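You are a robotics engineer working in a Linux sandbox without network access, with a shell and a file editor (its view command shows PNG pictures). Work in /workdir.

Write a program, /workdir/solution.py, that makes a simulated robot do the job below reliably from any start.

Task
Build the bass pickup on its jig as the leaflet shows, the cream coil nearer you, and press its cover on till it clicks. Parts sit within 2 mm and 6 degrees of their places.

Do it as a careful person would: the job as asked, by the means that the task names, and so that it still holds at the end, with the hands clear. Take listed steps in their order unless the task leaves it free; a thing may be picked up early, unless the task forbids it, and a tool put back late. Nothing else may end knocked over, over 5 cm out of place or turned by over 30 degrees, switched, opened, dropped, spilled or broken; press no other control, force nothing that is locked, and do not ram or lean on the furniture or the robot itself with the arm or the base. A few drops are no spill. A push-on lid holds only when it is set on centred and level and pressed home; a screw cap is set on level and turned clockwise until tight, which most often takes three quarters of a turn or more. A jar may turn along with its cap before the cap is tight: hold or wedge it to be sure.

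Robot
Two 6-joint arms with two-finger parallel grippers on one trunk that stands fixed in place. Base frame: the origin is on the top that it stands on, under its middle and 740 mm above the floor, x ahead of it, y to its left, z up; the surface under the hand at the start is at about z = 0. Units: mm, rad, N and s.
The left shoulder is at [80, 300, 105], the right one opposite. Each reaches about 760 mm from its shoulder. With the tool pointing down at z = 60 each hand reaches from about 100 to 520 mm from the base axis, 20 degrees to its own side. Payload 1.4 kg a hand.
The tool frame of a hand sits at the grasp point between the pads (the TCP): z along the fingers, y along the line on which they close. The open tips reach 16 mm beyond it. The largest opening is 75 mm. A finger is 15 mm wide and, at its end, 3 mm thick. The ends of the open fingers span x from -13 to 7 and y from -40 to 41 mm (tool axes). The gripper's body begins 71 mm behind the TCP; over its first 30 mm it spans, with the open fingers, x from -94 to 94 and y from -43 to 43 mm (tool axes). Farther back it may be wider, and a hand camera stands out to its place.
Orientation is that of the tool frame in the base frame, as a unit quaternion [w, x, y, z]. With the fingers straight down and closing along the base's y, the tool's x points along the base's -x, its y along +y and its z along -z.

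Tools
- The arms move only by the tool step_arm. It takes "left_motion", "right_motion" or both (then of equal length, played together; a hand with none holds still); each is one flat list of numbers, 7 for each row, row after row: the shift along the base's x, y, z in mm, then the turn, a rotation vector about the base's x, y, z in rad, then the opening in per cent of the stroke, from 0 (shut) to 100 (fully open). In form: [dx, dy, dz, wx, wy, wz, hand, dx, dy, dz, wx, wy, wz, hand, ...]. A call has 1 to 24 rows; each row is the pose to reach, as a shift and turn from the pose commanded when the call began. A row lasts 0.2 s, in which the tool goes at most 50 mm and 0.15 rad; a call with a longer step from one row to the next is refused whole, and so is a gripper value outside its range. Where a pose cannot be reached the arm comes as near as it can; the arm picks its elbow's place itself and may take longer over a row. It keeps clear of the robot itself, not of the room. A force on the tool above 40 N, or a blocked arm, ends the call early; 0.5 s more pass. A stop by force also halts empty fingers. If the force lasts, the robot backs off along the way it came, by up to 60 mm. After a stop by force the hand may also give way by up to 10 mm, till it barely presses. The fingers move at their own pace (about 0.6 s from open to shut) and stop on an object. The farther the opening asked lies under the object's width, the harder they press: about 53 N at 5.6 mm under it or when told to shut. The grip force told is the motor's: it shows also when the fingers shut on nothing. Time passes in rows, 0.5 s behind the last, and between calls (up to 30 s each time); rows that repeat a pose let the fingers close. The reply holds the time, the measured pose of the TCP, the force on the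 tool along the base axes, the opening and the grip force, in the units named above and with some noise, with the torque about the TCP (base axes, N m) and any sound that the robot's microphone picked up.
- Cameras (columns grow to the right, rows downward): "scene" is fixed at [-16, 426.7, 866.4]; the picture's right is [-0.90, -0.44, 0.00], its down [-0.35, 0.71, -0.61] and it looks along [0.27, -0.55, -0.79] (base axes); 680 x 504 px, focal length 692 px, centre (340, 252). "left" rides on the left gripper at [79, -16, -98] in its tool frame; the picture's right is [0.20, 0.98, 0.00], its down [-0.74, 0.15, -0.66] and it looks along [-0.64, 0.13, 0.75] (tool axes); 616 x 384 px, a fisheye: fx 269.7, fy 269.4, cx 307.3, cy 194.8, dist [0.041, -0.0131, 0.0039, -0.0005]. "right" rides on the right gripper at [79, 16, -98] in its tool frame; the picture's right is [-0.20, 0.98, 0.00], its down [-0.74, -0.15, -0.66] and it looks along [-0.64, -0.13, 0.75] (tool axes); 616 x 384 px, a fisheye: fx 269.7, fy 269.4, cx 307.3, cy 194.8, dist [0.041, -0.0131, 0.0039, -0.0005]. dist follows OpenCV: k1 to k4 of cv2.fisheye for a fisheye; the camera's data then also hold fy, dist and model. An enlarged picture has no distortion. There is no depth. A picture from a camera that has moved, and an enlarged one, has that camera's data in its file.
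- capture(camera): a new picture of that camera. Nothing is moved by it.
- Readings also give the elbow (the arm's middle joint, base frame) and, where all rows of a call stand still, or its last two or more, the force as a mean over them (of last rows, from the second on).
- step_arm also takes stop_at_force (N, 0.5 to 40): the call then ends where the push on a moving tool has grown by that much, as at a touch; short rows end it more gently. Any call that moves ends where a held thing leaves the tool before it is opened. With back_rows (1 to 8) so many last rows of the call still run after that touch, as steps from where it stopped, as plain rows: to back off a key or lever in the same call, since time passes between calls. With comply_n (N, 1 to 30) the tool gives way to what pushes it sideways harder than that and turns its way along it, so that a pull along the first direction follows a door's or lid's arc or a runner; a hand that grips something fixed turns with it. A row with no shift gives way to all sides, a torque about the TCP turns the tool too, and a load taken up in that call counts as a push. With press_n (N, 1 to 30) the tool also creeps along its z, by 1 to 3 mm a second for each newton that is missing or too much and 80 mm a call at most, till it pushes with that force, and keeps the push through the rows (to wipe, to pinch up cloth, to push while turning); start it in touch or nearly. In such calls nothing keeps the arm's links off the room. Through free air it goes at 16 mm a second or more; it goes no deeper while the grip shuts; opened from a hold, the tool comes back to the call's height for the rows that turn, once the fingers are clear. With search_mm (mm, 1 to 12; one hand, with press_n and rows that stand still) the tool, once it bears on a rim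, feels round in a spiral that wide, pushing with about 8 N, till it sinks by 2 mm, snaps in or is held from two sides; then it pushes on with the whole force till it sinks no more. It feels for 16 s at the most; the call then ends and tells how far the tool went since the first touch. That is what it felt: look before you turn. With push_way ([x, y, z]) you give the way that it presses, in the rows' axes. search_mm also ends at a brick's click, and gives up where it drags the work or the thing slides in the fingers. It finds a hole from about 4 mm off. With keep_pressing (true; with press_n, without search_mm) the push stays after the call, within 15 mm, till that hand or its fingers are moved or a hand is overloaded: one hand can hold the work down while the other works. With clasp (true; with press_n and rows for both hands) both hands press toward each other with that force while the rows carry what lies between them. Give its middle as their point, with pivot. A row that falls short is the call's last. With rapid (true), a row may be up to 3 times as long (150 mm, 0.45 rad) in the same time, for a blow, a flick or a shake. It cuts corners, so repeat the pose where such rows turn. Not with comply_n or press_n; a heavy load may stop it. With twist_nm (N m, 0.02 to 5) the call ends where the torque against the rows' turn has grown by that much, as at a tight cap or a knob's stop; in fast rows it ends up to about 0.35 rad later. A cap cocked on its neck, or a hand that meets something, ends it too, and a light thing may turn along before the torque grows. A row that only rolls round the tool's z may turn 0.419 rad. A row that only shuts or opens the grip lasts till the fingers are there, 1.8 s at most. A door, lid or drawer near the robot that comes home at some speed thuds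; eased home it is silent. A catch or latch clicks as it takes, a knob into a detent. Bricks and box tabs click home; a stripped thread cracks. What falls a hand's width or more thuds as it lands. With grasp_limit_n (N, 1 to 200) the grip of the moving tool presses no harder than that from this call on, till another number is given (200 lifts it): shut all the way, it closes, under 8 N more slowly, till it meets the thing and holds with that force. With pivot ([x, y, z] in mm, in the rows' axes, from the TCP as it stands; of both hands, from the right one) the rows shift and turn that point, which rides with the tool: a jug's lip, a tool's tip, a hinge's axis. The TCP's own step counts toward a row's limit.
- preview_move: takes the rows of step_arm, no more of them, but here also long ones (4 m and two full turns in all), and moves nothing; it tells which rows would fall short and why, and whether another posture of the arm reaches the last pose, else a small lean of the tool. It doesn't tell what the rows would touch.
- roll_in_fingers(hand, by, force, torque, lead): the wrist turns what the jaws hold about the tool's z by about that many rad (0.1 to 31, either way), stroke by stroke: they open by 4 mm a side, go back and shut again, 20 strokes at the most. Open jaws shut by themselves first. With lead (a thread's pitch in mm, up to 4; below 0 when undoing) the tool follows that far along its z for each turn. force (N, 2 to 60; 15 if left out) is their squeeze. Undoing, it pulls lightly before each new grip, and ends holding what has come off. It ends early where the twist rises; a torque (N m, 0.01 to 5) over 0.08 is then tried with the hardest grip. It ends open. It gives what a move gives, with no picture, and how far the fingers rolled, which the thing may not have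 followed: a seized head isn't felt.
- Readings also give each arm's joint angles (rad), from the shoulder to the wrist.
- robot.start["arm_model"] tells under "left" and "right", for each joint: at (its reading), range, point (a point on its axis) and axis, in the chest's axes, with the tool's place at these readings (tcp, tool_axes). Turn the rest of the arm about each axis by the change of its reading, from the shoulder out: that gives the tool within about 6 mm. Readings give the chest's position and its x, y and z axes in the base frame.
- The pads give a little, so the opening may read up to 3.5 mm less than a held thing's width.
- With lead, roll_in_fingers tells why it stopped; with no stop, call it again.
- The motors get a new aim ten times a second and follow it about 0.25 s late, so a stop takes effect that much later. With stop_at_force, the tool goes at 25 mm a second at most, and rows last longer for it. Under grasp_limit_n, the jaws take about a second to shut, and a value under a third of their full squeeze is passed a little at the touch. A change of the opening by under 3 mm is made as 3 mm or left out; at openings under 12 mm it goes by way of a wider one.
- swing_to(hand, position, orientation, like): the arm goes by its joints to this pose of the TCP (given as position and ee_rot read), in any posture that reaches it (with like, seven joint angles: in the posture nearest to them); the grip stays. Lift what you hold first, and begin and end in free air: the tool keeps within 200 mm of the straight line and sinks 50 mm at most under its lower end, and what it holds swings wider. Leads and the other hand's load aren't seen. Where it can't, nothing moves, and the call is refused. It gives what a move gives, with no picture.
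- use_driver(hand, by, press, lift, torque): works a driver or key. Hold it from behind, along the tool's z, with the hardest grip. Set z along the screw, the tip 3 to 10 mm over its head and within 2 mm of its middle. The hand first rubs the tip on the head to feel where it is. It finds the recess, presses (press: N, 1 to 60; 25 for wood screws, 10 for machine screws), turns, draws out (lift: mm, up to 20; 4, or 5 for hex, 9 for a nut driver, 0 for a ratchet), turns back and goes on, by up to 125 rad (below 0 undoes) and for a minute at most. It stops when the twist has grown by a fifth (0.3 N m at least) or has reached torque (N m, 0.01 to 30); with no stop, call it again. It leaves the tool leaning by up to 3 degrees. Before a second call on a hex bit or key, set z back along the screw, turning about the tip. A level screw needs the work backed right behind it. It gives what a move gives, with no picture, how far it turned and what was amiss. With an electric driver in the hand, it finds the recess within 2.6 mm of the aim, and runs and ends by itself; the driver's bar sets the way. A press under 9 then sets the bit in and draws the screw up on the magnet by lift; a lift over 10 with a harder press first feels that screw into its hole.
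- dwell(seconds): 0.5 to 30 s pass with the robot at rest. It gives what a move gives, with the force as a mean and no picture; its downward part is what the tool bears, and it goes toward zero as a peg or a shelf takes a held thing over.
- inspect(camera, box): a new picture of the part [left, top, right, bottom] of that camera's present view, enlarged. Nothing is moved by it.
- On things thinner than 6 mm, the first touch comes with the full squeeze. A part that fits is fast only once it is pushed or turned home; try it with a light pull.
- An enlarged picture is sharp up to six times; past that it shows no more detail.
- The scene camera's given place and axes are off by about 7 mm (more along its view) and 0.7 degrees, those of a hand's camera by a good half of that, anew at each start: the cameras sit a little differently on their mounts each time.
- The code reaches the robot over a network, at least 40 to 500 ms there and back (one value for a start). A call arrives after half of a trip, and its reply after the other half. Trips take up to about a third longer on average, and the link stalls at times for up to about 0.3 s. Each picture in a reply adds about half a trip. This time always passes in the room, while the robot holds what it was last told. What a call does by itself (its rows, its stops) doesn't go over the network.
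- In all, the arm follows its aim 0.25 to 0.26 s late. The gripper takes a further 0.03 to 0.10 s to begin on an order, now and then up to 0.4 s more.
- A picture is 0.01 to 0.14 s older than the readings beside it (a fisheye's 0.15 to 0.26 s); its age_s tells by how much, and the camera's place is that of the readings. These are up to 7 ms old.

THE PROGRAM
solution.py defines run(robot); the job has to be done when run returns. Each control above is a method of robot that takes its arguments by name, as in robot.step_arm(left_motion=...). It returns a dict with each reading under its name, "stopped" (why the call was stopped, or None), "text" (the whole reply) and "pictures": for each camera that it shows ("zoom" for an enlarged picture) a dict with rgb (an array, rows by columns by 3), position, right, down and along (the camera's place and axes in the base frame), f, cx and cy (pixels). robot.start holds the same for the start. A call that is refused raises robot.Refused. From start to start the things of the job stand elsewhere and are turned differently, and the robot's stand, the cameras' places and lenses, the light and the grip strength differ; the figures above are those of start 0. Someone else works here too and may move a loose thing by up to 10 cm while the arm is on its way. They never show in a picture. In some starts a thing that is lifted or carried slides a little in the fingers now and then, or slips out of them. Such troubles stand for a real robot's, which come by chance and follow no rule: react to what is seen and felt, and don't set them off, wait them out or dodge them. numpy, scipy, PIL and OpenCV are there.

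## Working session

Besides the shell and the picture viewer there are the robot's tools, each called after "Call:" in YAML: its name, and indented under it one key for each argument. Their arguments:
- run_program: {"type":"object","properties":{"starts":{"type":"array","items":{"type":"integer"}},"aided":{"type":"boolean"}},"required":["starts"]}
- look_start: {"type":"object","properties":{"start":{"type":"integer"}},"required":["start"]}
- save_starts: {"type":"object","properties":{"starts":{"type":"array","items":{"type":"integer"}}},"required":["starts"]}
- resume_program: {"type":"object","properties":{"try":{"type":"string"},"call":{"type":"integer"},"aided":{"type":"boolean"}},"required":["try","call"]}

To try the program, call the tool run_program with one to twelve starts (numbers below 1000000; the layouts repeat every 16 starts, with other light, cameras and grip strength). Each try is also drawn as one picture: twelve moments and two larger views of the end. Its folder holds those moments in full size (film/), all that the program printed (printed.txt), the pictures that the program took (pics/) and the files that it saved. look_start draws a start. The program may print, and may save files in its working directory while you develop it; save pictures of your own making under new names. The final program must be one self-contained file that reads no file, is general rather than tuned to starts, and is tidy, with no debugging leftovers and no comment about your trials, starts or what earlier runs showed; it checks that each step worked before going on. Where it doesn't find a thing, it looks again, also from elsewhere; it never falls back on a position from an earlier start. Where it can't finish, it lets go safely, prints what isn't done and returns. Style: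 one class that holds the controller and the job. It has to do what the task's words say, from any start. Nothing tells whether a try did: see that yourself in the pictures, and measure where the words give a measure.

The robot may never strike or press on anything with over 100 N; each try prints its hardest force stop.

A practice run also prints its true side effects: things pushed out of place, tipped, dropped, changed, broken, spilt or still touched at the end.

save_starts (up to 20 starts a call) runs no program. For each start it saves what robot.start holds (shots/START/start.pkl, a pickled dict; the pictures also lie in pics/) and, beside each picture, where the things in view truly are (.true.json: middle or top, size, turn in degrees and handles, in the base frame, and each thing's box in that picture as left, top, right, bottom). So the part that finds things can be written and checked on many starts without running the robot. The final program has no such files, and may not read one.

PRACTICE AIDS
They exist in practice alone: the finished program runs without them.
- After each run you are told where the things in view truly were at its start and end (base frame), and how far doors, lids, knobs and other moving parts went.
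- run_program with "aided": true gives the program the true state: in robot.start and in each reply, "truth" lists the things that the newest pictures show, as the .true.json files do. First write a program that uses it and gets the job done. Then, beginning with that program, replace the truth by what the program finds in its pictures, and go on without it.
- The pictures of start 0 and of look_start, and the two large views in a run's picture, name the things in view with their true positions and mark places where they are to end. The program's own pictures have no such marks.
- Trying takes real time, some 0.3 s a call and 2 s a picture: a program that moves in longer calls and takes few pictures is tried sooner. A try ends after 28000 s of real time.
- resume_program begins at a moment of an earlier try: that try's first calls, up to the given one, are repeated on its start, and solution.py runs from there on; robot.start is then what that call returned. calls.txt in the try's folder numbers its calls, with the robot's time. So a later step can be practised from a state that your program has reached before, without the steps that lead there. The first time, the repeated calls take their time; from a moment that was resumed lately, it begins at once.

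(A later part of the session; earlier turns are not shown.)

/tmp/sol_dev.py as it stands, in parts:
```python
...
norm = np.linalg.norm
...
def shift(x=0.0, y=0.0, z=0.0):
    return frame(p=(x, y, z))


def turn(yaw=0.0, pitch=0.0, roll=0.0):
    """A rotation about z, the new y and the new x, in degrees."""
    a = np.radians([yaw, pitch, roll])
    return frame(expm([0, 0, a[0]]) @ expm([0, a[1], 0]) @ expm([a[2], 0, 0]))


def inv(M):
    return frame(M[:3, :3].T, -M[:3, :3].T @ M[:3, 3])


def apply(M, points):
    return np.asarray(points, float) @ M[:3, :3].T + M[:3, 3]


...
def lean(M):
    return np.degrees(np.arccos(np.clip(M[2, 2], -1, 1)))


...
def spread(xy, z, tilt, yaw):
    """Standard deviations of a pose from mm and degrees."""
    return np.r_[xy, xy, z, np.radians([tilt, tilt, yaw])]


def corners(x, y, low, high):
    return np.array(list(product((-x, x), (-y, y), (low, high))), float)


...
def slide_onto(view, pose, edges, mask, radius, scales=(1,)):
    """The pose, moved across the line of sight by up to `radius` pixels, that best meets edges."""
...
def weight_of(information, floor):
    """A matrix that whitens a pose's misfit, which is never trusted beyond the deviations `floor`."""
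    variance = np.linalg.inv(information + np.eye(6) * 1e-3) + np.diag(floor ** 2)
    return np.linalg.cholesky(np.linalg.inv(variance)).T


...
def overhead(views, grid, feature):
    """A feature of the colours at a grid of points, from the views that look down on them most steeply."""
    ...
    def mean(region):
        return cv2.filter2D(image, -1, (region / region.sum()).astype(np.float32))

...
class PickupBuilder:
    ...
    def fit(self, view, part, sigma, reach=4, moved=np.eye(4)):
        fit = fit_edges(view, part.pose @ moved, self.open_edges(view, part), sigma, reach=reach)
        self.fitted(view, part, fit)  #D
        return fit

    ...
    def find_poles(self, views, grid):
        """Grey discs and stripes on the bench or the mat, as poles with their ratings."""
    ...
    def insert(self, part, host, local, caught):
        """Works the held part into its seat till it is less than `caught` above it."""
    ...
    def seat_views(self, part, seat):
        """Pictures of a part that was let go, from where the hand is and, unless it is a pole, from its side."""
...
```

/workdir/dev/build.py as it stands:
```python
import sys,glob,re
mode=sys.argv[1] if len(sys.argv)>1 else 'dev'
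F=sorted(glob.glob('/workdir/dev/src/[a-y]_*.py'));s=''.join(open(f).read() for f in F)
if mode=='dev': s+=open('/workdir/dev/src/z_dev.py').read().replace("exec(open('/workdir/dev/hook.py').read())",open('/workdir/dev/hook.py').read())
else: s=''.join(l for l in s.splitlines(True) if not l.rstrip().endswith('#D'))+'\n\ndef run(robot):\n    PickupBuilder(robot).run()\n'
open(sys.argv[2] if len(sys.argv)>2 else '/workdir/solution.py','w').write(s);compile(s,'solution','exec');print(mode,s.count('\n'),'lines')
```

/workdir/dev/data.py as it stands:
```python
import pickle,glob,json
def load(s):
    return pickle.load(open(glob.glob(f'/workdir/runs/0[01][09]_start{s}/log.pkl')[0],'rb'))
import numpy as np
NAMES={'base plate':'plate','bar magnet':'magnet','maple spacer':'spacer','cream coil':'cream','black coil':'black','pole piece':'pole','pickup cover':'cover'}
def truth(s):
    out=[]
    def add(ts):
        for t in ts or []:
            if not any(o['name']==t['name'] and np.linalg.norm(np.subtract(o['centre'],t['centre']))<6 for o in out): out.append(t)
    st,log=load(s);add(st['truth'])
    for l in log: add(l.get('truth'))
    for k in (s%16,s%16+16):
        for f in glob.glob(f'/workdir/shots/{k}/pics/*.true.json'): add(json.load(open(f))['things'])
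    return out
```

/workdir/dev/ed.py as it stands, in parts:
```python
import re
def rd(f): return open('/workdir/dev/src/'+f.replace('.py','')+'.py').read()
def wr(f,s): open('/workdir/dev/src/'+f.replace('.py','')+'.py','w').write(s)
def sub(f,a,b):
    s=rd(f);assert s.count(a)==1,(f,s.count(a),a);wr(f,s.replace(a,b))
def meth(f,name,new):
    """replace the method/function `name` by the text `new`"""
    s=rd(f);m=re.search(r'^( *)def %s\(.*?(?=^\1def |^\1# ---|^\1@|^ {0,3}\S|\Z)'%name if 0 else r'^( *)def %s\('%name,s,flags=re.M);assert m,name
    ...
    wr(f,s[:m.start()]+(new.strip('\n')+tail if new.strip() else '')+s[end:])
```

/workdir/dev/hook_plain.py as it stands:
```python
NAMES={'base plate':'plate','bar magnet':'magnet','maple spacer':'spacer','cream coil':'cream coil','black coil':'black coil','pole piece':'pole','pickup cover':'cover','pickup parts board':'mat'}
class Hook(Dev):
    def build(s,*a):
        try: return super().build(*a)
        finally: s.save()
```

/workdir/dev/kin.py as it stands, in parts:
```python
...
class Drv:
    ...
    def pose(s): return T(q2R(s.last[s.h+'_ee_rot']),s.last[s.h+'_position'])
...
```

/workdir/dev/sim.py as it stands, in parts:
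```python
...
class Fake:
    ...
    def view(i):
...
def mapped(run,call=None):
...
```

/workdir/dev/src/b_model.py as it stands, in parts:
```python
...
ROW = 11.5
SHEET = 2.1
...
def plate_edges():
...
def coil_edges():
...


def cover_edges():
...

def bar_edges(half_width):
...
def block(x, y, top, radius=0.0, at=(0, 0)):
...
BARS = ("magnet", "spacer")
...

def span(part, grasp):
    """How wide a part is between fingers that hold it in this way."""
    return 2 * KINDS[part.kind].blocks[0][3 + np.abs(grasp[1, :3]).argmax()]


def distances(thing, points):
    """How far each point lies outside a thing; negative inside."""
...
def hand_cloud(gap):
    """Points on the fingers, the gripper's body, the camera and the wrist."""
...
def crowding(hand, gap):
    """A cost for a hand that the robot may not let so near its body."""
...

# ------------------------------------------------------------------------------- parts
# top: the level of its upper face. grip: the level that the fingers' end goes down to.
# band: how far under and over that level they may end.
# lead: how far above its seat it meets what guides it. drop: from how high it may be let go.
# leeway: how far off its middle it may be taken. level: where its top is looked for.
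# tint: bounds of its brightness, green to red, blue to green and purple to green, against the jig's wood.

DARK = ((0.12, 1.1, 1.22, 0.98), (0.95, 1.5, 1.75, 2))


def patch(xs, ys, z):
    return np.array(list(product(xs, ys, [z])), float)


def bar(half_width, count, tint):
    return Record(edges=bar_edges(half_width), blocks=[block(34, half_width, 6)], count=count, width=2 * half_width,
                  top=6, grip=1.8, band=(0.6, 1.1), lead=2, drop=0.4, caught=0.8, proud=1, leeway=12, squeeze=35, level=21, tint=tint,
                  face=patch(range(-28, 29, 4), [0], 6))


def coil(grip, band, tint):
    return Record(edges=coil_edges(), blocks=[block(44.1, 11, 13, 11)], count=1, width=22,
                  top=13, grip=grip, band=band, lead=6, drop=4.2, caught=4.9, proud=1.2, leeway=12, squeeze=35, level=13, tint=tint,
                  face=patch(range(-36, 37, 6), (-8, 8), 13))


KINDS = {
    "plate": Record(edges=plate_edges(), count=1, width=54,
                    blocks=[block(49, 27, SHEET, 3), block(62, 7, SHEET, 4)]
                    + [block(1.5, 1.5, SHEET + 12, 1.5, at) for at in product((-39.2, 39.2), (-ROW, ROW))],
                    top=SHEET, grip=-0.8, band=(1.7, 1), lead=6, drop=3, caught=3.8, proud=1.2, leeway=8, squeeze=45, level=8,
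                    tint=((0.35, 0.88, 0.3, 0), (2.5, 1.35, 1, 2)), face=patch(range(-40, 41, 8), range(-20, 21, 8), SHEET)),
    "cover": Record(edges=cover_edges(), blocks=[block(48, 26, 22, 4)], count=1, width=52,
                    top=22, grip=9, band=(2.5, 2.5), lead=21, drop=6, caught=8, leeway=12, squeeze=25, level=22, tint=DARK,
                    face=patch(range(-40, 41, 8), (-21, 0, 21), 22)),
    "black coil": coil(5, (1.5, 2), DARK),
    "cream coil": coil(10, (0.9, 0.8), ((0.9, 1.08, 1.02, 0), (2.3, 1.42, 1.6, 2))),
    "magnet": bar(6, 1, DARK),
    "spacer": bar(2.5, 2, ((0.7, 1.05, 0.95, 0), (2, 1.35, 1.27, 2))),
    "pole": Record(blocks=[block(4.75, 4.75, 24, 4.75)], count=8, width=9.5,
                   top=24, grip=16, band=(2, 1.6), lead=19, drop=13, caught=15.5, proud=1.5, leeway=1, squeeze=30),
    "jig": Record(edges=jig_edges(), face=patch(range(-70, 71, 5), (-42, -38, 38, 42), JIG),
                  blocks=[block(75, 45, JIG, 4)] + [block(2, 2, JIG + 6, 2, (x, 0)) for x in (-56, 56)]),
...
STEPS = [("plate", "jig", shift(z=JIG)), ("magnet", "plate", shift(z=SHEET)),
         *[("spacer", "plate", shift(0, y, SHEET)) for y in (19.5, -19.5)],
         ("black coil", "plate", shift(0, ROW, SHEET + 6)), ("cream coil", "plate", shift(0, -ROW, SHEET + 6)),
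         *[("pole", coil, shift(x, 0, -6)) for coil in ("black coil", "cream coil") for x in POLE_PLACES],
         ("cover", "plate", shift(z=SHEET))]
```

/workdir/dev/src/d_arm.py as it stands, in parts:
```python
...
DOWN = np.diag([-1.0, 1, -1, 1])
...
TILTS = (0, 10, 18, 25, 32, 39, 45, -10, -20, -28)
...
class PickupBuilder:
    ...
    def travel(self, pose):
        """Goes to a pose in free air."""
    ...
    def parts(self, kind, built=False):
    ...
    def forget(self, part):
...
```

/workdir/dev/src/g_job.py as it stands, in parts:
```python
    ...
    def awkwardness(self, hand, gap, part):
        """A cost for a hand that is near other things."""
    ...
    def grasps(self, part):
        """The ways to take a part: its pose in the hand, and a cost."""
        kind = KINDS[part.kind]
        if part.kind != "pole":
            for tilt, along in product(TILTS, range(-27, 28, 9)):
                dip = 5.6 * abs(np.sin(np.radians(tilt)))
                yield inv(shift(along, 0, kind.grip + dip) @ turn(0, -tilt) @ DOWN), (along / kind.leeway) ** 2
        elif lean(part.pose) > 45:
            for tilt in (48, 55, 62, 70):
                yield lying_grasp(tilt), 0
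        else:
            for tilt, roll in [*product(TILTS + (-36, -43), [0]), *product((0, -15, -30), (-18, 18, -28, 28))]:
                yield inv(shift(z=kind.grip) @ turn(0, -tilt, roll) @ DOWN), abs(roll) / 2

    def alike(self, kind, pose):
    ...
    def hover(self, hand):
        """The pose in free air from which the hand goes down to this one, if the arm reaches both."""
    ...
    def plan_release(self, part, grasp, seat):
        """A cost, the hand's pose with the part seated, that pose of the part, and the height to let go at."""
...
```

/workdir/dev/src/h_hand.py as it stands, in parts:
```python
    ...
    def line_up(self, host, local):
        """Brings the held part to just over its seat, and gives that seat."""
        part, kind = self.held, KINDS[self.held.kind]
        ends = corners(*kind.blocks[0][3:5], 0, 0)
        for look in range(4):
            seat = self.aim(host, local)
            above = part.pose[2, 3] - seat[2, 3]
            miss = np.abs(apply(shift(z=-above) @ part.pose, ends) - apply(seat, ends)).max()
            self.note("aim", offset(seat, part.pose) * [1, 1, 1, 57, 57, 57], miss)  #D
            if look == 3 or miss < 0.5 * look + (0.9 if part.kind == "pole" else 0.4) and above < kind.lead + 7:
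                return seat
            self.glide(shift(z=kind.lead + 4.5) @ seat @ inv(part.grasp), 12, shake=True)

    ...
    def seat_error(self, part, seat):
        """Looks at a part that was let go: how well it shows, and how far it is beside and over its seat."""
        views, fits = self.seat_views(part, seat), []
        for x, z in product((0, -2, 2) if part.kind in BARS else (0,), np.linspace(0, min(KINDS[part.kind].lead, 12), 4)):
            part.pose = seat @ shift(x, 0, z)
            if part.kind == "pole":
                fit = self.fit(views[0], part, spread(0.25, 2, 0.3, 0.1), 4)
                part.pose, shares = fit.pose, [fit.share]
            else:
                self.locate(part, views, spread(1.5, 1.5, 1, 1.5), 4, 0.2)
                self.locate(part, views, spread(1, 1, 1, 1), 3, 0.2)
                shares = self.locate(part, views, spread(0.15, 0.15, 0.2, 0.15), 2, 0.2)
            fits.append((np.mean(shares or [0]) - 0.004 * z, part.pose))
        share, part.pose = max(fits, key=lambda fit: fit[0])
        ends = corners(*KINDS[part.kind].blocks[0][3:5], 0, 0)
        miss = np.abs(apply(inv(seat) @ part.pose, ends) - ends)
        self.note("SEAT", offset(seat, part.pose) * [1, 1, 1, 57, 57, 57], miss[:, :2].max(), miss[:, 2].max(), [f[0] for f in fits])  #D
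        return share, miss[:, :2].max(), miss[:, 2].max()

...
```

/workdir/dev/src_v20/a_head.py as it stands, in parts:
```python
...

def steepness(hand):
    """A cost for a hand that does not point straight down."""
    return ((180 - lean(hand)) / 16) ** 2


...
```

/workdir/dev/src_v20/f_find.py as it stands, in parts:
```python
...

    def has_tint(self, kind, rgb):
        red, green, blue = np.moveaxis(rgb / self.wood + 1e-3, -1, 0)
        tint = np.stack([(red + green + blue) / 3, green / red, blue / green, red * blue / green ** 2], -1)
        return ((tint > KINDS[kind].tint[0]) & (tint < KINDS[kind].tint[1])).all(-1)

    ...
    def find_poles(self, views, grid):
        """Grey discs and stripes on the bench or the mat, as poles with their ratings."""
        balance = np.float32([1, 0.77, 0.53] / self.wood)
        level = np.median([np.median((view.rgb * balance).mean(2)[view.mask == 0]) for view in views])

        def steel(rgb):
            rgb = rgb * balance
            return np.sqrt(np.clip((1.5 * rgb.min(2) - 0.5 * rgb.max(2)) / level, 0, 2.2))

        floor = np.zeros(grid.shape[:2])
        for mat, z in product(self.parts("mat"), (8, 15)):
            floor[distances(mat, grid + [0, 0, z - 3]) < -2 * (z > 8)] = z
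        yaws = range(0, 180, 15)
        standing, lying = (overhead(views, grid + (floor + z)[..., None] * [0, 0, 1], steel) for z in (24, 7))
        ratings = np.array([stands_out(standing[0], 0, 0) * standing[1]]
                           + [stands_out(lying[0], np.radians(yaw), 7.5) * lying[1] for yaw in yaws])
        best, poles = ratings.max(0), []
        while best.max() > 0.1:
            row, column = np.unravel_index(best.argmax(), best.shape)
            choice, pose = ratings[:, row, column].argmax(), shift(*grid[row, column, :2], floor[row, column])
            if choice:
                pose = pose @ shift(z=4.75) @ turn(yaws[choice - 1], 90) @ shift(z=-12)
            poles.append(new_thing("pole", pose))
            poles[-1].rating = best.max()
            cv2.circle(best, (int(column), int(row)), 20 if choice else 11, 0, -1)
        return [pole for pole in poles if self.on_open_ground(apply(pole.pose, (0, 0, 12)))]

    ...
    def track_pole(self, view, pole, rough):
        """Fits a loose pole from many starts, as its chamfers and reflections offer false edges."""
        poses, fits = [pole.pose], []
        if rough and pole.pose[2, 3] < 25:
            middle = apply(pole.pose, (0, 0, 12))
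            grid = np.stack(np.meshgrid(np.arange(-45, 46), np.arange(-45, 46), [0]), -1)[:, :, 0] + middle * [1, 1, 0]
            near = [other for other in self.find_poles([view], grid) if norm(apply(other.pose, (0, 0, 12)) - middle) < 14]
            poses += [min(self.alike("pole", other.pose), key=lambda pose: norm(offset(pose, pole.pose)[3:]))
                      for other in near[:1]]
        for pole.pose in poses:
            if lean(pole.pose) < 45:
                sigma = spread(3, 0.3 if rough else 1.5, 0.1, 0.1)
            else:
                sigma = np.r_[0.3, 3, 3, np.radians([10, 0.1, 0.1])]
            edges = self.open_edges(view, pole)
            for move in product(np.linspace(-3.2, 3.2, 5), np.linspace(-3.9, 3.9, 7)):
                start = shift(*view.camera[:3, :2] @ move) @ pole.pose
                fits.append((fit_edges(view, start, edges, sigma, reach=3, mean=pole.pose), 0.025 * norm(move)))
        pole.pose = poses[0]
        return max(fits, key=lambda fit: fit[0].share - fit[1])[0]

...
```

View /workdir/v/s.png

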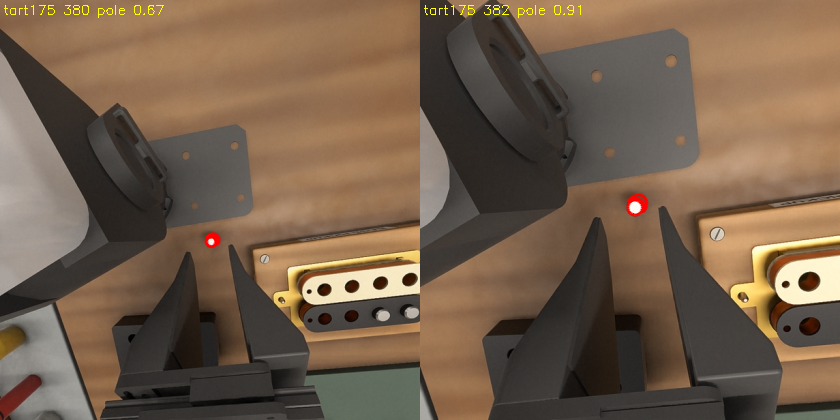

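```bash
cd /workdir; cat > dev/hook.py <<'E'
exec(open('/workdir/dev/hook_plain.py').read())
RESUME=('033_175',374)
class Hook(Hook):
    def run(s):
        for t in s.parts('pole'):
            if norm(t.pose[:2,3]-[107,-240])<10: t.rating=.9
            if norm(t.pose[:2,3]-[15,-148])<10: s.forget(t)
        kind,host,local=STEPS[8]
        s.choose=lambda k:max(s.parts('pole'),key=lambda t:t.rating*(t.misses<3)) if s.robot.n<600 else 1/0
        s.build(kind,s.parts(host,True)[0],local)
E
python3 dev/build.py dev; sed -n 370,378p runs/033_start175/calls.txt | cut -c1-150
```

```text
dev 1821 lines
370 694.0 s step_arm
371 703.4 s step_arm
372 704.7 s step_arm
373 706.4 s step_arm
374 706.5 s inspect
375 733.4 s step_arm
376 733.6 s preview_move
377 733.9 s preview_move
378 739.3 s step_arm
```

Call:
resume_program:
  try: "runs/033_start175"
  call: 374

```text
start 175: the program ran to its end; ended at 783 s after 24 calls; force stops 0; side effects: none; picture: runs/034_start175/film.png
truly, at the start (base frame, mm): base plate middle [185.0, 16.0, 7.0], turned -179.0 degrees; bar magnet middle [274.0, -14.0, 18.0], turned -90.0 degrees; maple spacer middle [363.0, -132.0, 18.0], turned -90.0 degrees; maple spacer middle [329.0, -132.0, 18.0], turned -90.0 degrees; cream coil middle [416.0, -259.0, 7.0], turned -88.0 degrees; black coil middle [8.0, -88.0, 7.0], turned 27.0 degrees; pole piece middle [351.0, -354.0, 12.0], turned -162.0 degrees; pole piece middle [-19.0, -149.0, 12.0], turned 74.0 degrees; pole piece middle [338.0, -78.0, 20.0], turned -174.0 degrees; pole piece middle [110.0, -238.0, 12.0], turned -140.0 degrees; pole piece middle [424.0, -78.0, 12.0], turned 7.0 degrees; pole piece middle [16.0, -149.0, 12.0], turned -46.0 degrees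; pole piece middle [257.0, -248.0, 20.0], turned 102.0 degrees; pole piece middle [309.0, -167.0, 20.0], turned 174.0 degrees; pickup cover middle [202.0, -297.0, 11.0], turned -94.0 degrees; leaflet middle [541.0, 423.0, 133.0], turned -90.0 degrees
truly, at the end (base frame, mm): base plate middle [167.0, -132.0, 25.0], turned -90.0 degrees; bar magnet middle [167.0, -131.0, 23.0], turned -90.0 degrees; maple spacer middle [147.0, -132.0, 23.0], turned -90.0 degrees; cream coil middle [155.0, -131.0, 32.0], turned 90.0 degrees; black coil middle [179.0, -131.0, 32.0], turned -90.0 degrees; pole piece middle [178.0, -103.0, 32.0], turned -101.0 degrees; pole piece middle [338.0, -78.0, 20.0], turned -174.0 degrees; pole piece middle [179.0, -141.0, 32.0], turned 172.0 degrees; pole piece middle [424.0, -78.0, 12.0], turned 7.0 degrees; pole piece middle [178.0, -122.0, 32.0], turned -56.0 degrees; pole piece middle [309.0, -167.0, 20.0], turned 174.0 degrees; pickup cover middle [202.0, -297.0, 11.0], turned -94.0 degrees; pickup parts board middle [317.0, -132.0, 8.0], turned -90.0 degrees; long tone bar middle [351.0, 555.0, 7.0], turned 0.0 degrees; transverse bar middle [339.0, 593.0, 9.0], turned 0.0 degrees; leaflet middle [541.0, 423.0, 133.0], turned -90.0 degrees
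```

```bash
cd /workdir; cut -c1-200 runs/034_start175/notes.txt
```

```text
374 == pole [ 107.  -239.9    0. ] 0.00 706.50
376 preview every row is in reach
376 plan 28.80 28.00 0.00 25.50 6.50 0 19.97
377 preview every row is in reach
380 track 0.82 0.01 0.02
382 track 0.86 0.01 0.60
384 down [0.96 0.69 0.96] [ 0.9  0.  -0.1]
385 grip 8.20 44.20
385 grasp [-0.   -1.22  0.   -0.3   0.    0.47]
387 held 0.90 [ 0.21 -0.05  0.02  0.21  0.08 -0.  ] [0.9 0.5 0. ]
389 held 0.89 [-0.   -0.03  0.01  0.06  0.06 -0.  ] [0.89 0.6  0.  ]
389 aim [ 1.45  0.1  36.62  0.22  0.36  0.73] 1.43
391 held 0.99 [-0.07 -0.04  0.01  0.03  0.07 -0.  ] [0.99 0.   0.  ]
391 aim [-1.29  0.91 23.42  0.28  0.1  -0.24] 1.87
393 held 0.84 [-0.09 -0.07  0.02  0.12  0.05 -0.  ] [0.84 0.68 0.  ]
393 aim [-0.28 -0.53 22.83  0.24 -0.01 -0.23] 0.45
395 !! None the right tool went since the first touch: [1.5, 0.9, -0.6]
395 at [-1.18  1.83  3.56 -1.04  2.71 -0.3 ] [ 4.3 -6.2 11.3]
395 HEIGHT 3.54 10.42 [ 4.3 -6.2 11.3]
396 !! None right hand out of reach, approached as far as the arm can: row 1 (row 1: the arm can't take that pose from this posture; short by 0.0 mm and 0.052 rad)
398 SEAT [-0.09  0.31 -1.27 -0.18 -0.07  0.  ] 0.31 1.29 [1.   0.57 0.34 0.28]
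398 END t 782.60
```

```bash
cd /workdir; cp dev/hook_plain.py dev/hook.py; cat > dev/t15.py <<'E'
exec(open('/workdir/dev/sim.py').read())
b=mapped('033_175',382)
seat=b.parts('black coil',True)[0].pose@STEPS[8][2]
part=min(b.parts('pole'),key=lambda p:norm(p.pose[:2,3]-[110,-238]));part.pose=shift(105.1,-241.5,.8)
room=lambda h,g:15-np.sqrt(5*crowding(h,g))
for tilt,dz,dx in product((-28,-32,-36,-43),(0,3),(0,-3)):
    g=inv(shift(z=16+dz)@turn(0,-tilt)@DOWN@shift(dx));o=[]
    for yaw in range(0,360,15):
        h=part.pose@turn(yaw)@inv(g)
        if b.hover(h) is not None and room(h,17.5)>0:
            P=apply(h,hand_cloud(17.5));near=min([t for t in b.things if t is not part],key=lambda t:distances(t,P).min())
            o.append('y%d r%.0f a%.0f %s %.0f'%(yaw,room(h,17.5),b.awkwardness(h,17.5,part)-crowding(h,17.5),near.kind,distances(near,P).min()))
    r=b.plan_release(part,g,seat);print(tilt,dz,dx,'rel',r and np.round([r[0],r[-1]]),' | '.join(o))
E
python3 dev/t15.py
```

```text
-28 0 0 rel [6. 6.] y0 r3 a0 shoulder 10 | y15 r1 a0 black coil 9 | y345 r1 a0 shoulder 10
-28 0 -3 rel [6. 8.] y0 r6 a0 cover 10 | y15 r4 a0 jig 9 | y345 r4 a0 shoulder 10
-28 3 0 rel [5. 3.] y0 r2 a0 shoulder 10 | y15 r0 a0 black coil 9 | y345 r0 a0 shoulder 10
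-28 3 -3 rel [5. 4.] y0 r5 a0 shoulder 12 | y15 r3 a0 jig 9 | y345 r3 a0 shoulder 11
-32 0 0 rel [7. 6.] y0 r4 a1 cover 4 | y15 r2 a1 black coil 6 | y345 r2 a2 cover 4
-32 0 -3 rel [7. 8.] y0 r7 a13 cover 2 | y15 r5 a1 jig 5 | y30 r2 a136 black coil -4 | y330 r1 a25 cover 2 | y345 r5 a18 cover 2
-32 3 0 rel [6. 3.] y0 r3 a0 cover 7 | y15 r1 a0 black coil 7 | y345 r1 a0 cover 7
-32 3 -3 rel [6. 5.] y0 r6 a1 cover 5 | y15 r4 a1 black coil 7 | y30 r1 a127 black coil -3 | y330 r1 a1 cover 5 | y345 r4 a1 cover 5
-36 0 0 rel [8. 6.] y0 r6 a72 cover -1 | y15 r4 a36 jig 2 | y30 r1 a323 black coil -4 | y330 r1 a94 cover -5 | y345 r4 a89 cover -5
-36 0 -3 rel [8. 9.] y0 r9 a47 cover 1 | y15 r6 a9 jig 3 | y30 r3 a335 black coil -6 | y330 r3 a111 cover -7 | y345 r6 a106 cover -6
-36 3 0 rel [7. 3.] y0 r5 a55 cover -1 | y15 r3 a28 jig 2 | y345 r3 a59 cover -2
-36 3 -3 rel [7. 5.] y0 r8 a48 cover 1 | y15 r5 a8 jig 4 | y30 r2 a310 black coil -5 | y330 r2 a81 cover -4 | y345 r5 a76 cover -3
-43 0 0 rel [11.  8.] y0 r8 a247 cover -11 | y15 r6 a290 jig -7 | y30 r3 a494 jig -8 | y330 r3 a184 cover -11 | y345 r6 a210 cover -11
-43 0 -3 rel [11. 10.] y0 r11 a254 cover -9 | y15 r9 a262 jig -5 | y30 r5 a500 jig -8 | y45 r1 a778 jig -8 | y330 r5 a200 cover -9 | y345 r8 a250 cover -9
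-43 3 0 rel [10.  4.] y0 r7 a137 cover -8 | y15 r5 a182 jig -5 | y30 r2 a387 jig -7 | y330 r2 a155 cover -11 | y345 r5 a153 cover -9
-43 3 -3 rel [11.  6.] y0 r10 a203 cover -9 | y15 r8 a196 jig -5 | y30 r4 a420 jig -9 | y45 r0 a645 jig -9 | y330 r4 a179 cover -11 | y345 r7 a177 cover -11
```

```bash
cd /workdir; cat > /tmp/e.py <<'E'
exec(open('/workdir/dev/ed.py').read())
sub('g_job','''            for tilt, roll in [*product(TILTS + (-36, -43), [0]), *product((0, -15, -30), (-18, 18, -28, 28))]:
                yield inv(shift(z=kind.grip) @ turn(0, -tilt, roll) @ DOWN), abs(roll) / 2
''','''            for tilt, roll in [*product(TILTS, [0]), *product((0, -15, -30), (-18, 18, -28, 28))]:
                yield inv(shift(z=kind.grip) @ turn(0, -tilt, roll) @ DOWN), abs(roll) / 2
            for tilt in (-20, -28, -32, -36, -43):  # with the fingers' front edge
                yield inv(shift(z=kind.grip) @ turn(0, -tilt) @ DOWN @ shift(-2.5)), 6
''')
E
python3 /tmp/e.py; cat dev/build.py; python3 dev/build.py final /tmp/final.py; awk 'length>120{print FILENAME": "FNR": "length}' dev/src/[a-h]*.py | while read a b c; do f=${a%:}; n=${b%:}; sed -n "${n}p" $f | grep -v '#D$' | sed "s|^|$(basename $f):$n: |"; done; python3 -m pyflakes /tmp/final.py 2>&1 | head; tail -8 /tmp/final.py
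python3 - <<'E'
import ast,re
t=open('/tmp/final.py').read();T=ast.parse(t)
names=[n.name for n in ast.walk(T) if isinstance(n,(ast.FunctionDef,ast.ClassDef))]+[x.id for n in T.body if isinstance(n,ast.Assign) for g in n.targets for x in ast.walk(g) if isinstance(x,ast.Name)]
print([n for n in names if len(re.findall(r'\b'+n+r'\b',t))<2])
print([a for a in set(re.findall(r'self\.(\w+)',t)) if len(re.findall(r'\.'+a+r'\b',t))<2 and 'def '+a not in t])
E
```

```text
import sys,glob,re
mode=sys.argv[1] if len(sys.argv)>1 else 'dev'
F=sorted(glob.glob('/workdir/dev/src/[a-y]_*.py'));s=''.join(open(f).read() for f in F)
if mode=='dev': s+=open('/workdir/dev/src/z_dev.py').read().replace("exec(open('/workdir/dev/hook.py').read())",open('/workdir/dev/hook.py').read())
else: s=''.join(l for l in s.splitlines(True) if not l.rstrip().endswith('#D'))+'\n\ndef run(robot):\n    PickupBuilder(robot).run()\n'
open(sys.argv[2] if len(sys.argv)>2 else '/workdir/solution.py','w').write(s);compile(s,'solution','exec');print(mode,s.count('\n'),'lines')
final 1708 lines
b_model.py:224:                   top=6, grip=1.8, band=(0.6, 1.1), lead=2, drop=0.4, caught=0.8, proud=1, leeway=12, squeeze=35, level=21, tint=tint,
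b_model.py:230:                   top=13, grip=grip, band=band, lead=6, drop=4.2, caught=4.9, proud=1.2, leeway=12, squeeze=35, level=13, tint=tint,
b_model.py:238:                     top=SHEET, grip=-0.8, band=(1.7, 1), lead=6, drop=3, caught=3.8, proud=1.2, leeway=8, squeeze=45, level=8,
b_model.py:239:                     tint=((0.35, 0.88, 0.3, 0), (2.5, 1.35, 1, 2)), face=patch(range(-40, 41, 8), range(-20, 21, 8), SHEET)),
b_model.py:241:                     top=22, grip=9, band=(2.5, 2.5), lead=21, drop=6, caught=8, leeway=12, squeeze=25, level=22, tint=DARK,
d_arm.py:276:         rooms = [distance - points @ normal + (ahead if normal[0] > 0.7 else beside) for normal, distance in self.borders]
e_see.py:38:             W = weight_of(4 * fit.information, spread(0.3, 0.3, 0.2, 0.2)) * (fit.share / max(f.share + 1e-6 for f in fits)) ** 4
e_see.py:49:             self.travel(self.shoulder @ turn(bearing - aside) @ shift(radius - aside, 0, z) @ turn(0, -tilt) @ turn(yaw) @ DOWN)
e_see.py:72:             pose = np.eye(4) if sights else slide_onto(view, np.eye(4), edges, view.mask, 60, np.arange(0.88, 1.13, 0.02))
f_find.py:97:         colour, seen = overhead(self.views, grid, lambda rgb: 1 - (rgb * balance).min(2) / ((rgb * balance).max(2) + 1e-4))
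f_find.py:138:                 return min(parts, key=lambda part: (part.misses, part.rating < 0.35, lean(part.pose) > 45, -part.rating))
f_find.py:150:             near = [other for other in self.find_poles([view], grid) if norm(apply(other.pose, (0, 0, 12)) - middle) < 14]
h_hand.py:199:             self.insert(part, host, inv(host.pose) @ pose, min(kind.caught, lift + 5) if part.kind == "pole" else kind.caught)
h_hand.py:293:         for x, z in product((0, -2, 2) if part.kind in BARS else (0,), np.linspace(0, min(KINDS[part.kind].lead, 12), 4)):
python3.13: No module named pyflakes
        try:
            self.withdraw()
        except self.troubles as setback:
            print(f"The hand is not clear of the work: {setback}.")


def run(robot):
    PickupBuilder(robot).run()
['__init__']
[]
```

```bash
cd /workdir; cat > /tmp/e.py <<'E'
exec(open('/workdir/dev/ed.py').read())
t=rd('b_model');a=t.index('# ------------------------------------------------------------------------------- parts');z=t.index('    "jig": Record(')
t=t[:a]+'''# ------------------------------------------------------------------------------- parts
# top: the height of its upper face. level: where that face is looked for. face: points on it.
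# tint: bounds of its brightness, green to red, blue to green and purple to green, against the jig's wood.
# grip: the height that the fingers' end goes down to. band: how far under and over that they may end.
# leeway: how far off its middle it may be taken. squeeze: the grip's force in N.
# lead: how far above its seat it meets what guides it. caught: under which height it is in that guide.
# drop: from how high it may be let go. proud: how high it may be felt to stand when it is home.

DARK = ((0.12, 1.1, 1.22, 0.98), (0.95, 1.5, 1.75, 2))


def patch(xs, ys, z):
    return np.array(list(product(xs, ys, [z])), float)


def bar(half_width, count, tint):
    return Record(edges=bar_edges(half_width), blocks=[block(34, half_width, 6)], count=count, width=2 * half_width,
                  top=6, level=21, face=patch(range(-28, 29, 4), [0], 6), tint=tint,
                  grip=1.8, band=(0.6, 1.1), leeway=12, squeeze=35, lead=2, caught=0.8, drop=0.4, proud=1)


def coil(grip, band, tint):
    return Record(edges=coil_edges(), blocks=[block(44.1, 11, 13, 11)], count=1, width=22,
                  top=13, level=13, face=patch(range(-36, 37, 6), (-8, 8), 13), tint=tint,
                  grip=grip, band=band, leeway=12, squeeze=35, lead=6, caught=4.9, drop=4.2, proud=1.2)


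KINDS = {
    "plate": Record(edges=plate_edges(), count=1, width=54,
                    blocks=[block(49, 27, SHEET, 3), block(62, 7, SHEET, 4)]
                    + [block(1.5, 1.5, SHEET + 12, 1.5, at) for at in product((-39.2, 39.2), (-ROW, ROW))],
                    top=SHEET, level=8, face=patch(range(-40, 41, 8), range(-20, 21, 8), SHEET),
                    tint=((0.35, 0.88, 0.3, 0), (2.5, 1.35, 1, 2)),
                    grip=-0.8, band=(1.7, 1), leeway=8, squeeze=45, lead=6, caught=3.8, drop=3, proud=1.2),
    "cover": Record(edges=cover_edges(), blocks=[block(48, 26, 22, 4)], count=1, width=52,
                    top=22, level=22, face=patch(range(-40, 41, 8), (-21, 0, 21), 22), tint=DARK,
                    grip=9, band=(2.5, 2.5), leeway=12, squeeze=25, lead=21, caught=8, drop=6),
    "black coil": coil(5, (1.5, 2), DARK),
    "cream coil": coil(10, (0.9, 0.8), ((0.9, 1.08, 1.02, 0), (2.3, 1.42, 1.6, 2))),
    "magnet": bar(6, 1, DARK),
    "spacer": bar(2.5, 2, ((0.7, 1.05, 0.95, 0), (2, 1.35, 1.27, 2))),
    "pole": Record(blocks=[block(4.75, 4.75, 24, 4.75)], width=9.5, top=24,
                   grip=16, band=(2, 1.6), squeeze=30, lead=19, caught=15.5, drop=13, proud=1.5),
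'''+t[z:]
wr('b_model',t)
sub('d_arm','''        rooms = [distance - points @ normal + (ahead if normal[0] > 0.7 else beside) for normal, distance in self.borders]
''','''        rooms = [distance - points @ normal + (ahead if normal[0] > 0.7 else beside)
                 for normal, distance in self.borders]
''')
sub('e_see','''            W = weight_of(4 * fit.information, spread(0.3, 0.3, 0.2, 0.2)) * (fit.share / max(f.share + 1e-6 for f in fits)) ** 4
''','''            trust = (fit.share / max(other.share + 1e-6 for other in fits)) ** 4
            W = trust * weight_of(4 * fit.information, spread(0.3, 0.3, 0.2, 0.2))
''')
sub('e_see','''            self.travel(self.shoulder @ turn(bearing - aside) @ shift(radius - aside, 0, z) @ turn(0, -tilt) @ turn(yaw) @ DOWN)
''','''            place = self.shoulder @ turn(bearing - aside) @ shift(radius - aside, 0, z)
            self.travel(place @ turn(0, -tilt) @ turn(yaw) @ DOWN)
''')
sub('e_see','''            pose = np.eye(4) if sights else slide_onto(view, np.eye(4), edges, view.mask, 60, np.arange(0.88, 1.13, 0.02))
''','''            pose = np.eye(4)
            if not sights:
                pose = slide_onto(view, pose, edges, view.mask, 60, np.arange(0.88, 1.13, 0.02))
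''')
sub('f_find','''        balance = np.float32([1, 0.77, 0.53] / self.wood)
        colour, seen = overhead(self.views, grid, lambda rgb: 1 - (rgb * balance).min(2) / ((rgb * balance).max(2) + 1e-4))
''','''        def saturation(rgb):
            rgb = self.balanced(rgb)
            return 1 - rgb.min(2) / (rgb.max(2) + 1e-4)

        colour, seen = overhead(self.views, grid, saturation)
''')
sub('f_find','''        balance = np.float32([1, 0.77, 0.53] / self.wood)
        level = np.median([np.median((view.rgb * balance).mean(2)[view.mask == 0]) for view in views])
''','''        level = np.median([np.median(self.balanced(view.rgb).mean(2)[view.mask == 0]) for view in views])
''')
sub('f_find','''            rgb = rgb * balance
''','''            rgb = self.balanced(rgb)
''')
sub('f_find','''    def has_tint(self, kind, rgb):''','''    def balanced(self, rgb):
        """Colours without the camera's cast, which the jig's maple tells."""
        return rgb * np.float32([1, 0.77, 0.53] / self.wood)

    def has_tint(self, kind, rgb):''')
sub('f_find','''                return min(parts, key=lambda part: (part.misses, part.rating < 0.35, lean(part.pose) > 45, -part.rating))
''','''                return min(parts, key=lambda part: (part.misses, part.rating < 0.35, lies(part.pose), -part.rating))
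''')
sub('f_find','''            near = [other for other in self.find_poles([view], grid) if norm(apply(other.pose, (0, 0, 12)) - middle) < 14]
''','''            near = [other for other in self.find_poles([view], grid) if norm(pole_middle(other.pose) - middle) < 14]
''')
sub('h_hand','''        try:
            self.insert(part, host, inv(host.pose) @ pose, min(kind.caught, lift + 5) if part.kind == "pole" else kind.caught)
''','''        caught = min(kind.caught, lift + 5) if part.kind == "pole" else kind.caught
        try:
            self.insert(part, host, inv(host.pose) @ pose, caught)
''')
sub('h_hand','''        views, fits = self.seat_views(part, seat), []
        for x, z in product((0, -2, 2) if part.kind in BARS else (0,), np.linspace(0, min(KINDS[part.kind].lead, 12), 4)):
''','''        kind, views, fits = KINDS[part.kind], self.seat_views(part, seat), []
        for x, z in product((0, -2, 2) if part.kind in BARS else (0,), np.linspace(0, min(kind.lead, 12), 4)):
''')
sub('h_hand','''        ends = corners(*KINDS[part.kind].blocks[0][3:5], 0, 0)
        miss = np.abs(apply(inv(seat)''','''        ends = corners(*kind.blocks[0][3:5], 0, 0)
        miss = np.abs(apply(inv(seat)''')
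sub('a_head','''def steepness(hand):''','''def lies(M):
    return lean(M) > 45


def steepness(hand):''')
sub('b_model','''def span(part, grasp):''','''def pole_middle(pose):
    return apply(pose, (0, 0, 12))


def span(part, grasp):''')
import re
for f in ('d_arm','e_see','f_find','g_job','h_hand'):
    t=rd(f)
    t=re.sub(r'lean\((\w+(?:\.pose)?)\) > 45',r'lies(\1)',t)
    t=re.sub(r'apply\((\w+(?:\.pose)?), \(0, 0, 12\)\)',r'pole_middle(\1)',t)
    wr(f,t)
sub('f_find','''            if lean(pole.pose) < 45:
                sigma = spread(3, 0.3 if rough else 1.5, 0.1, 0.1)
            else:
                sigma = np.r_[0.3, 3, 3, np.radians([10, 0.1, 0.1])]
''','''            if lies(pole.pose):
                sigma = np.r_[0.3, 3, 3, np.radians([10, 0.1, 0.1])]
            else:
                sigma = spread(3, 0.3 if rough else 1.5, 0.1, 0.1)
''')
E
python3 /tmp/e.py; python3 dev/build.py final /tmp/final.py; awk 'length>120' /tmp/final.py; grep -n "\.count\b\|leeway" /tmp/final.py; grep -n "lies(\|pole_middle(" /tmp/final.py
```

```text
final 1730 lines
320:# leeway: how far off its middle it may be taken. squeeze: the grip's force in N.
334:                  grip=1.8, band=(0.6, 1.1), leeway=12, squeeze=35, lead=2, caught=0.8, drop=0.4, proud=1)
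340:                  grip=grip, band=band, leeway=12, squeeze=35, lead=6, caught=4.9, drop=4.2, proud=1.2)
349:                    grip=-0.8, band=(1.7, 1), leeway=8, squeeze=45, lead=6, caught=3.8, drop=3, proud=1.2),
352:                    grip=9, band=(2.5, 2.5), leeway=12, squeeze=25, lead=21, caught=8, drop=6),
924:        return [fit.share for fit in fits if fit.count > 20]
941:                if fit.share > 0.8 and fit.count > 90:
942:                    options.append((score * fit.share * fit.count, fit.pose))
1061:            for score, pose in peaks[:2 + 2 * model.count]:
1159:            wanted = KINDS[kind].count - len(self.parts(kind, built=True))
1219:        if part.kind == "pole" and not rough and (fit.share < 0.6 or fit.count < 20):
1245:                yield inv(shift(along, 0, kind.grip + dip) @ turn(0, -tilt) @ DOWN), (along / kind.leeway) ** 2
83:def lies(M):
237:def pole_middle(pose):
1123:        return [pole for pole in poles if self.on_open_ground(pole_middle(pole.pose))]
1165:                 if self.inland(pole_middle(pole.pose)) > (7 if lies(pole.pose) else -7)]
1173:                return min(parts, key=lambda part: (part.misses, part.rating < 0.35, lies(part.pose), -part.rating))
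1183:            middle = pole_middle(pole.pose)
1185:            near = [other for other in self.find_poles([view], grid) if norm(pole_middle(other.pose) - middle) < 14]
1189:            if lies(pole.pose):
1246:        elif lies(part.pose):
1257:        if kind == "pole" and lies(pose):
1258:            level = shift(*pole_middle(pose)) @ turn(np.degrees(np.arctan2(pose[1, 2], pose[0, 2])))
1357:            self.travel(upright if lies(part.pose) and upright is not None and self.route(upright) else over)
1401:        if lies(part.pose):
1680:                if lies(part.pose):
```

```bash
cd /workdir; cp -r dev/src dev/src_v21; python3 dev/build.py dev
```

```text
dev 1840 lines
```

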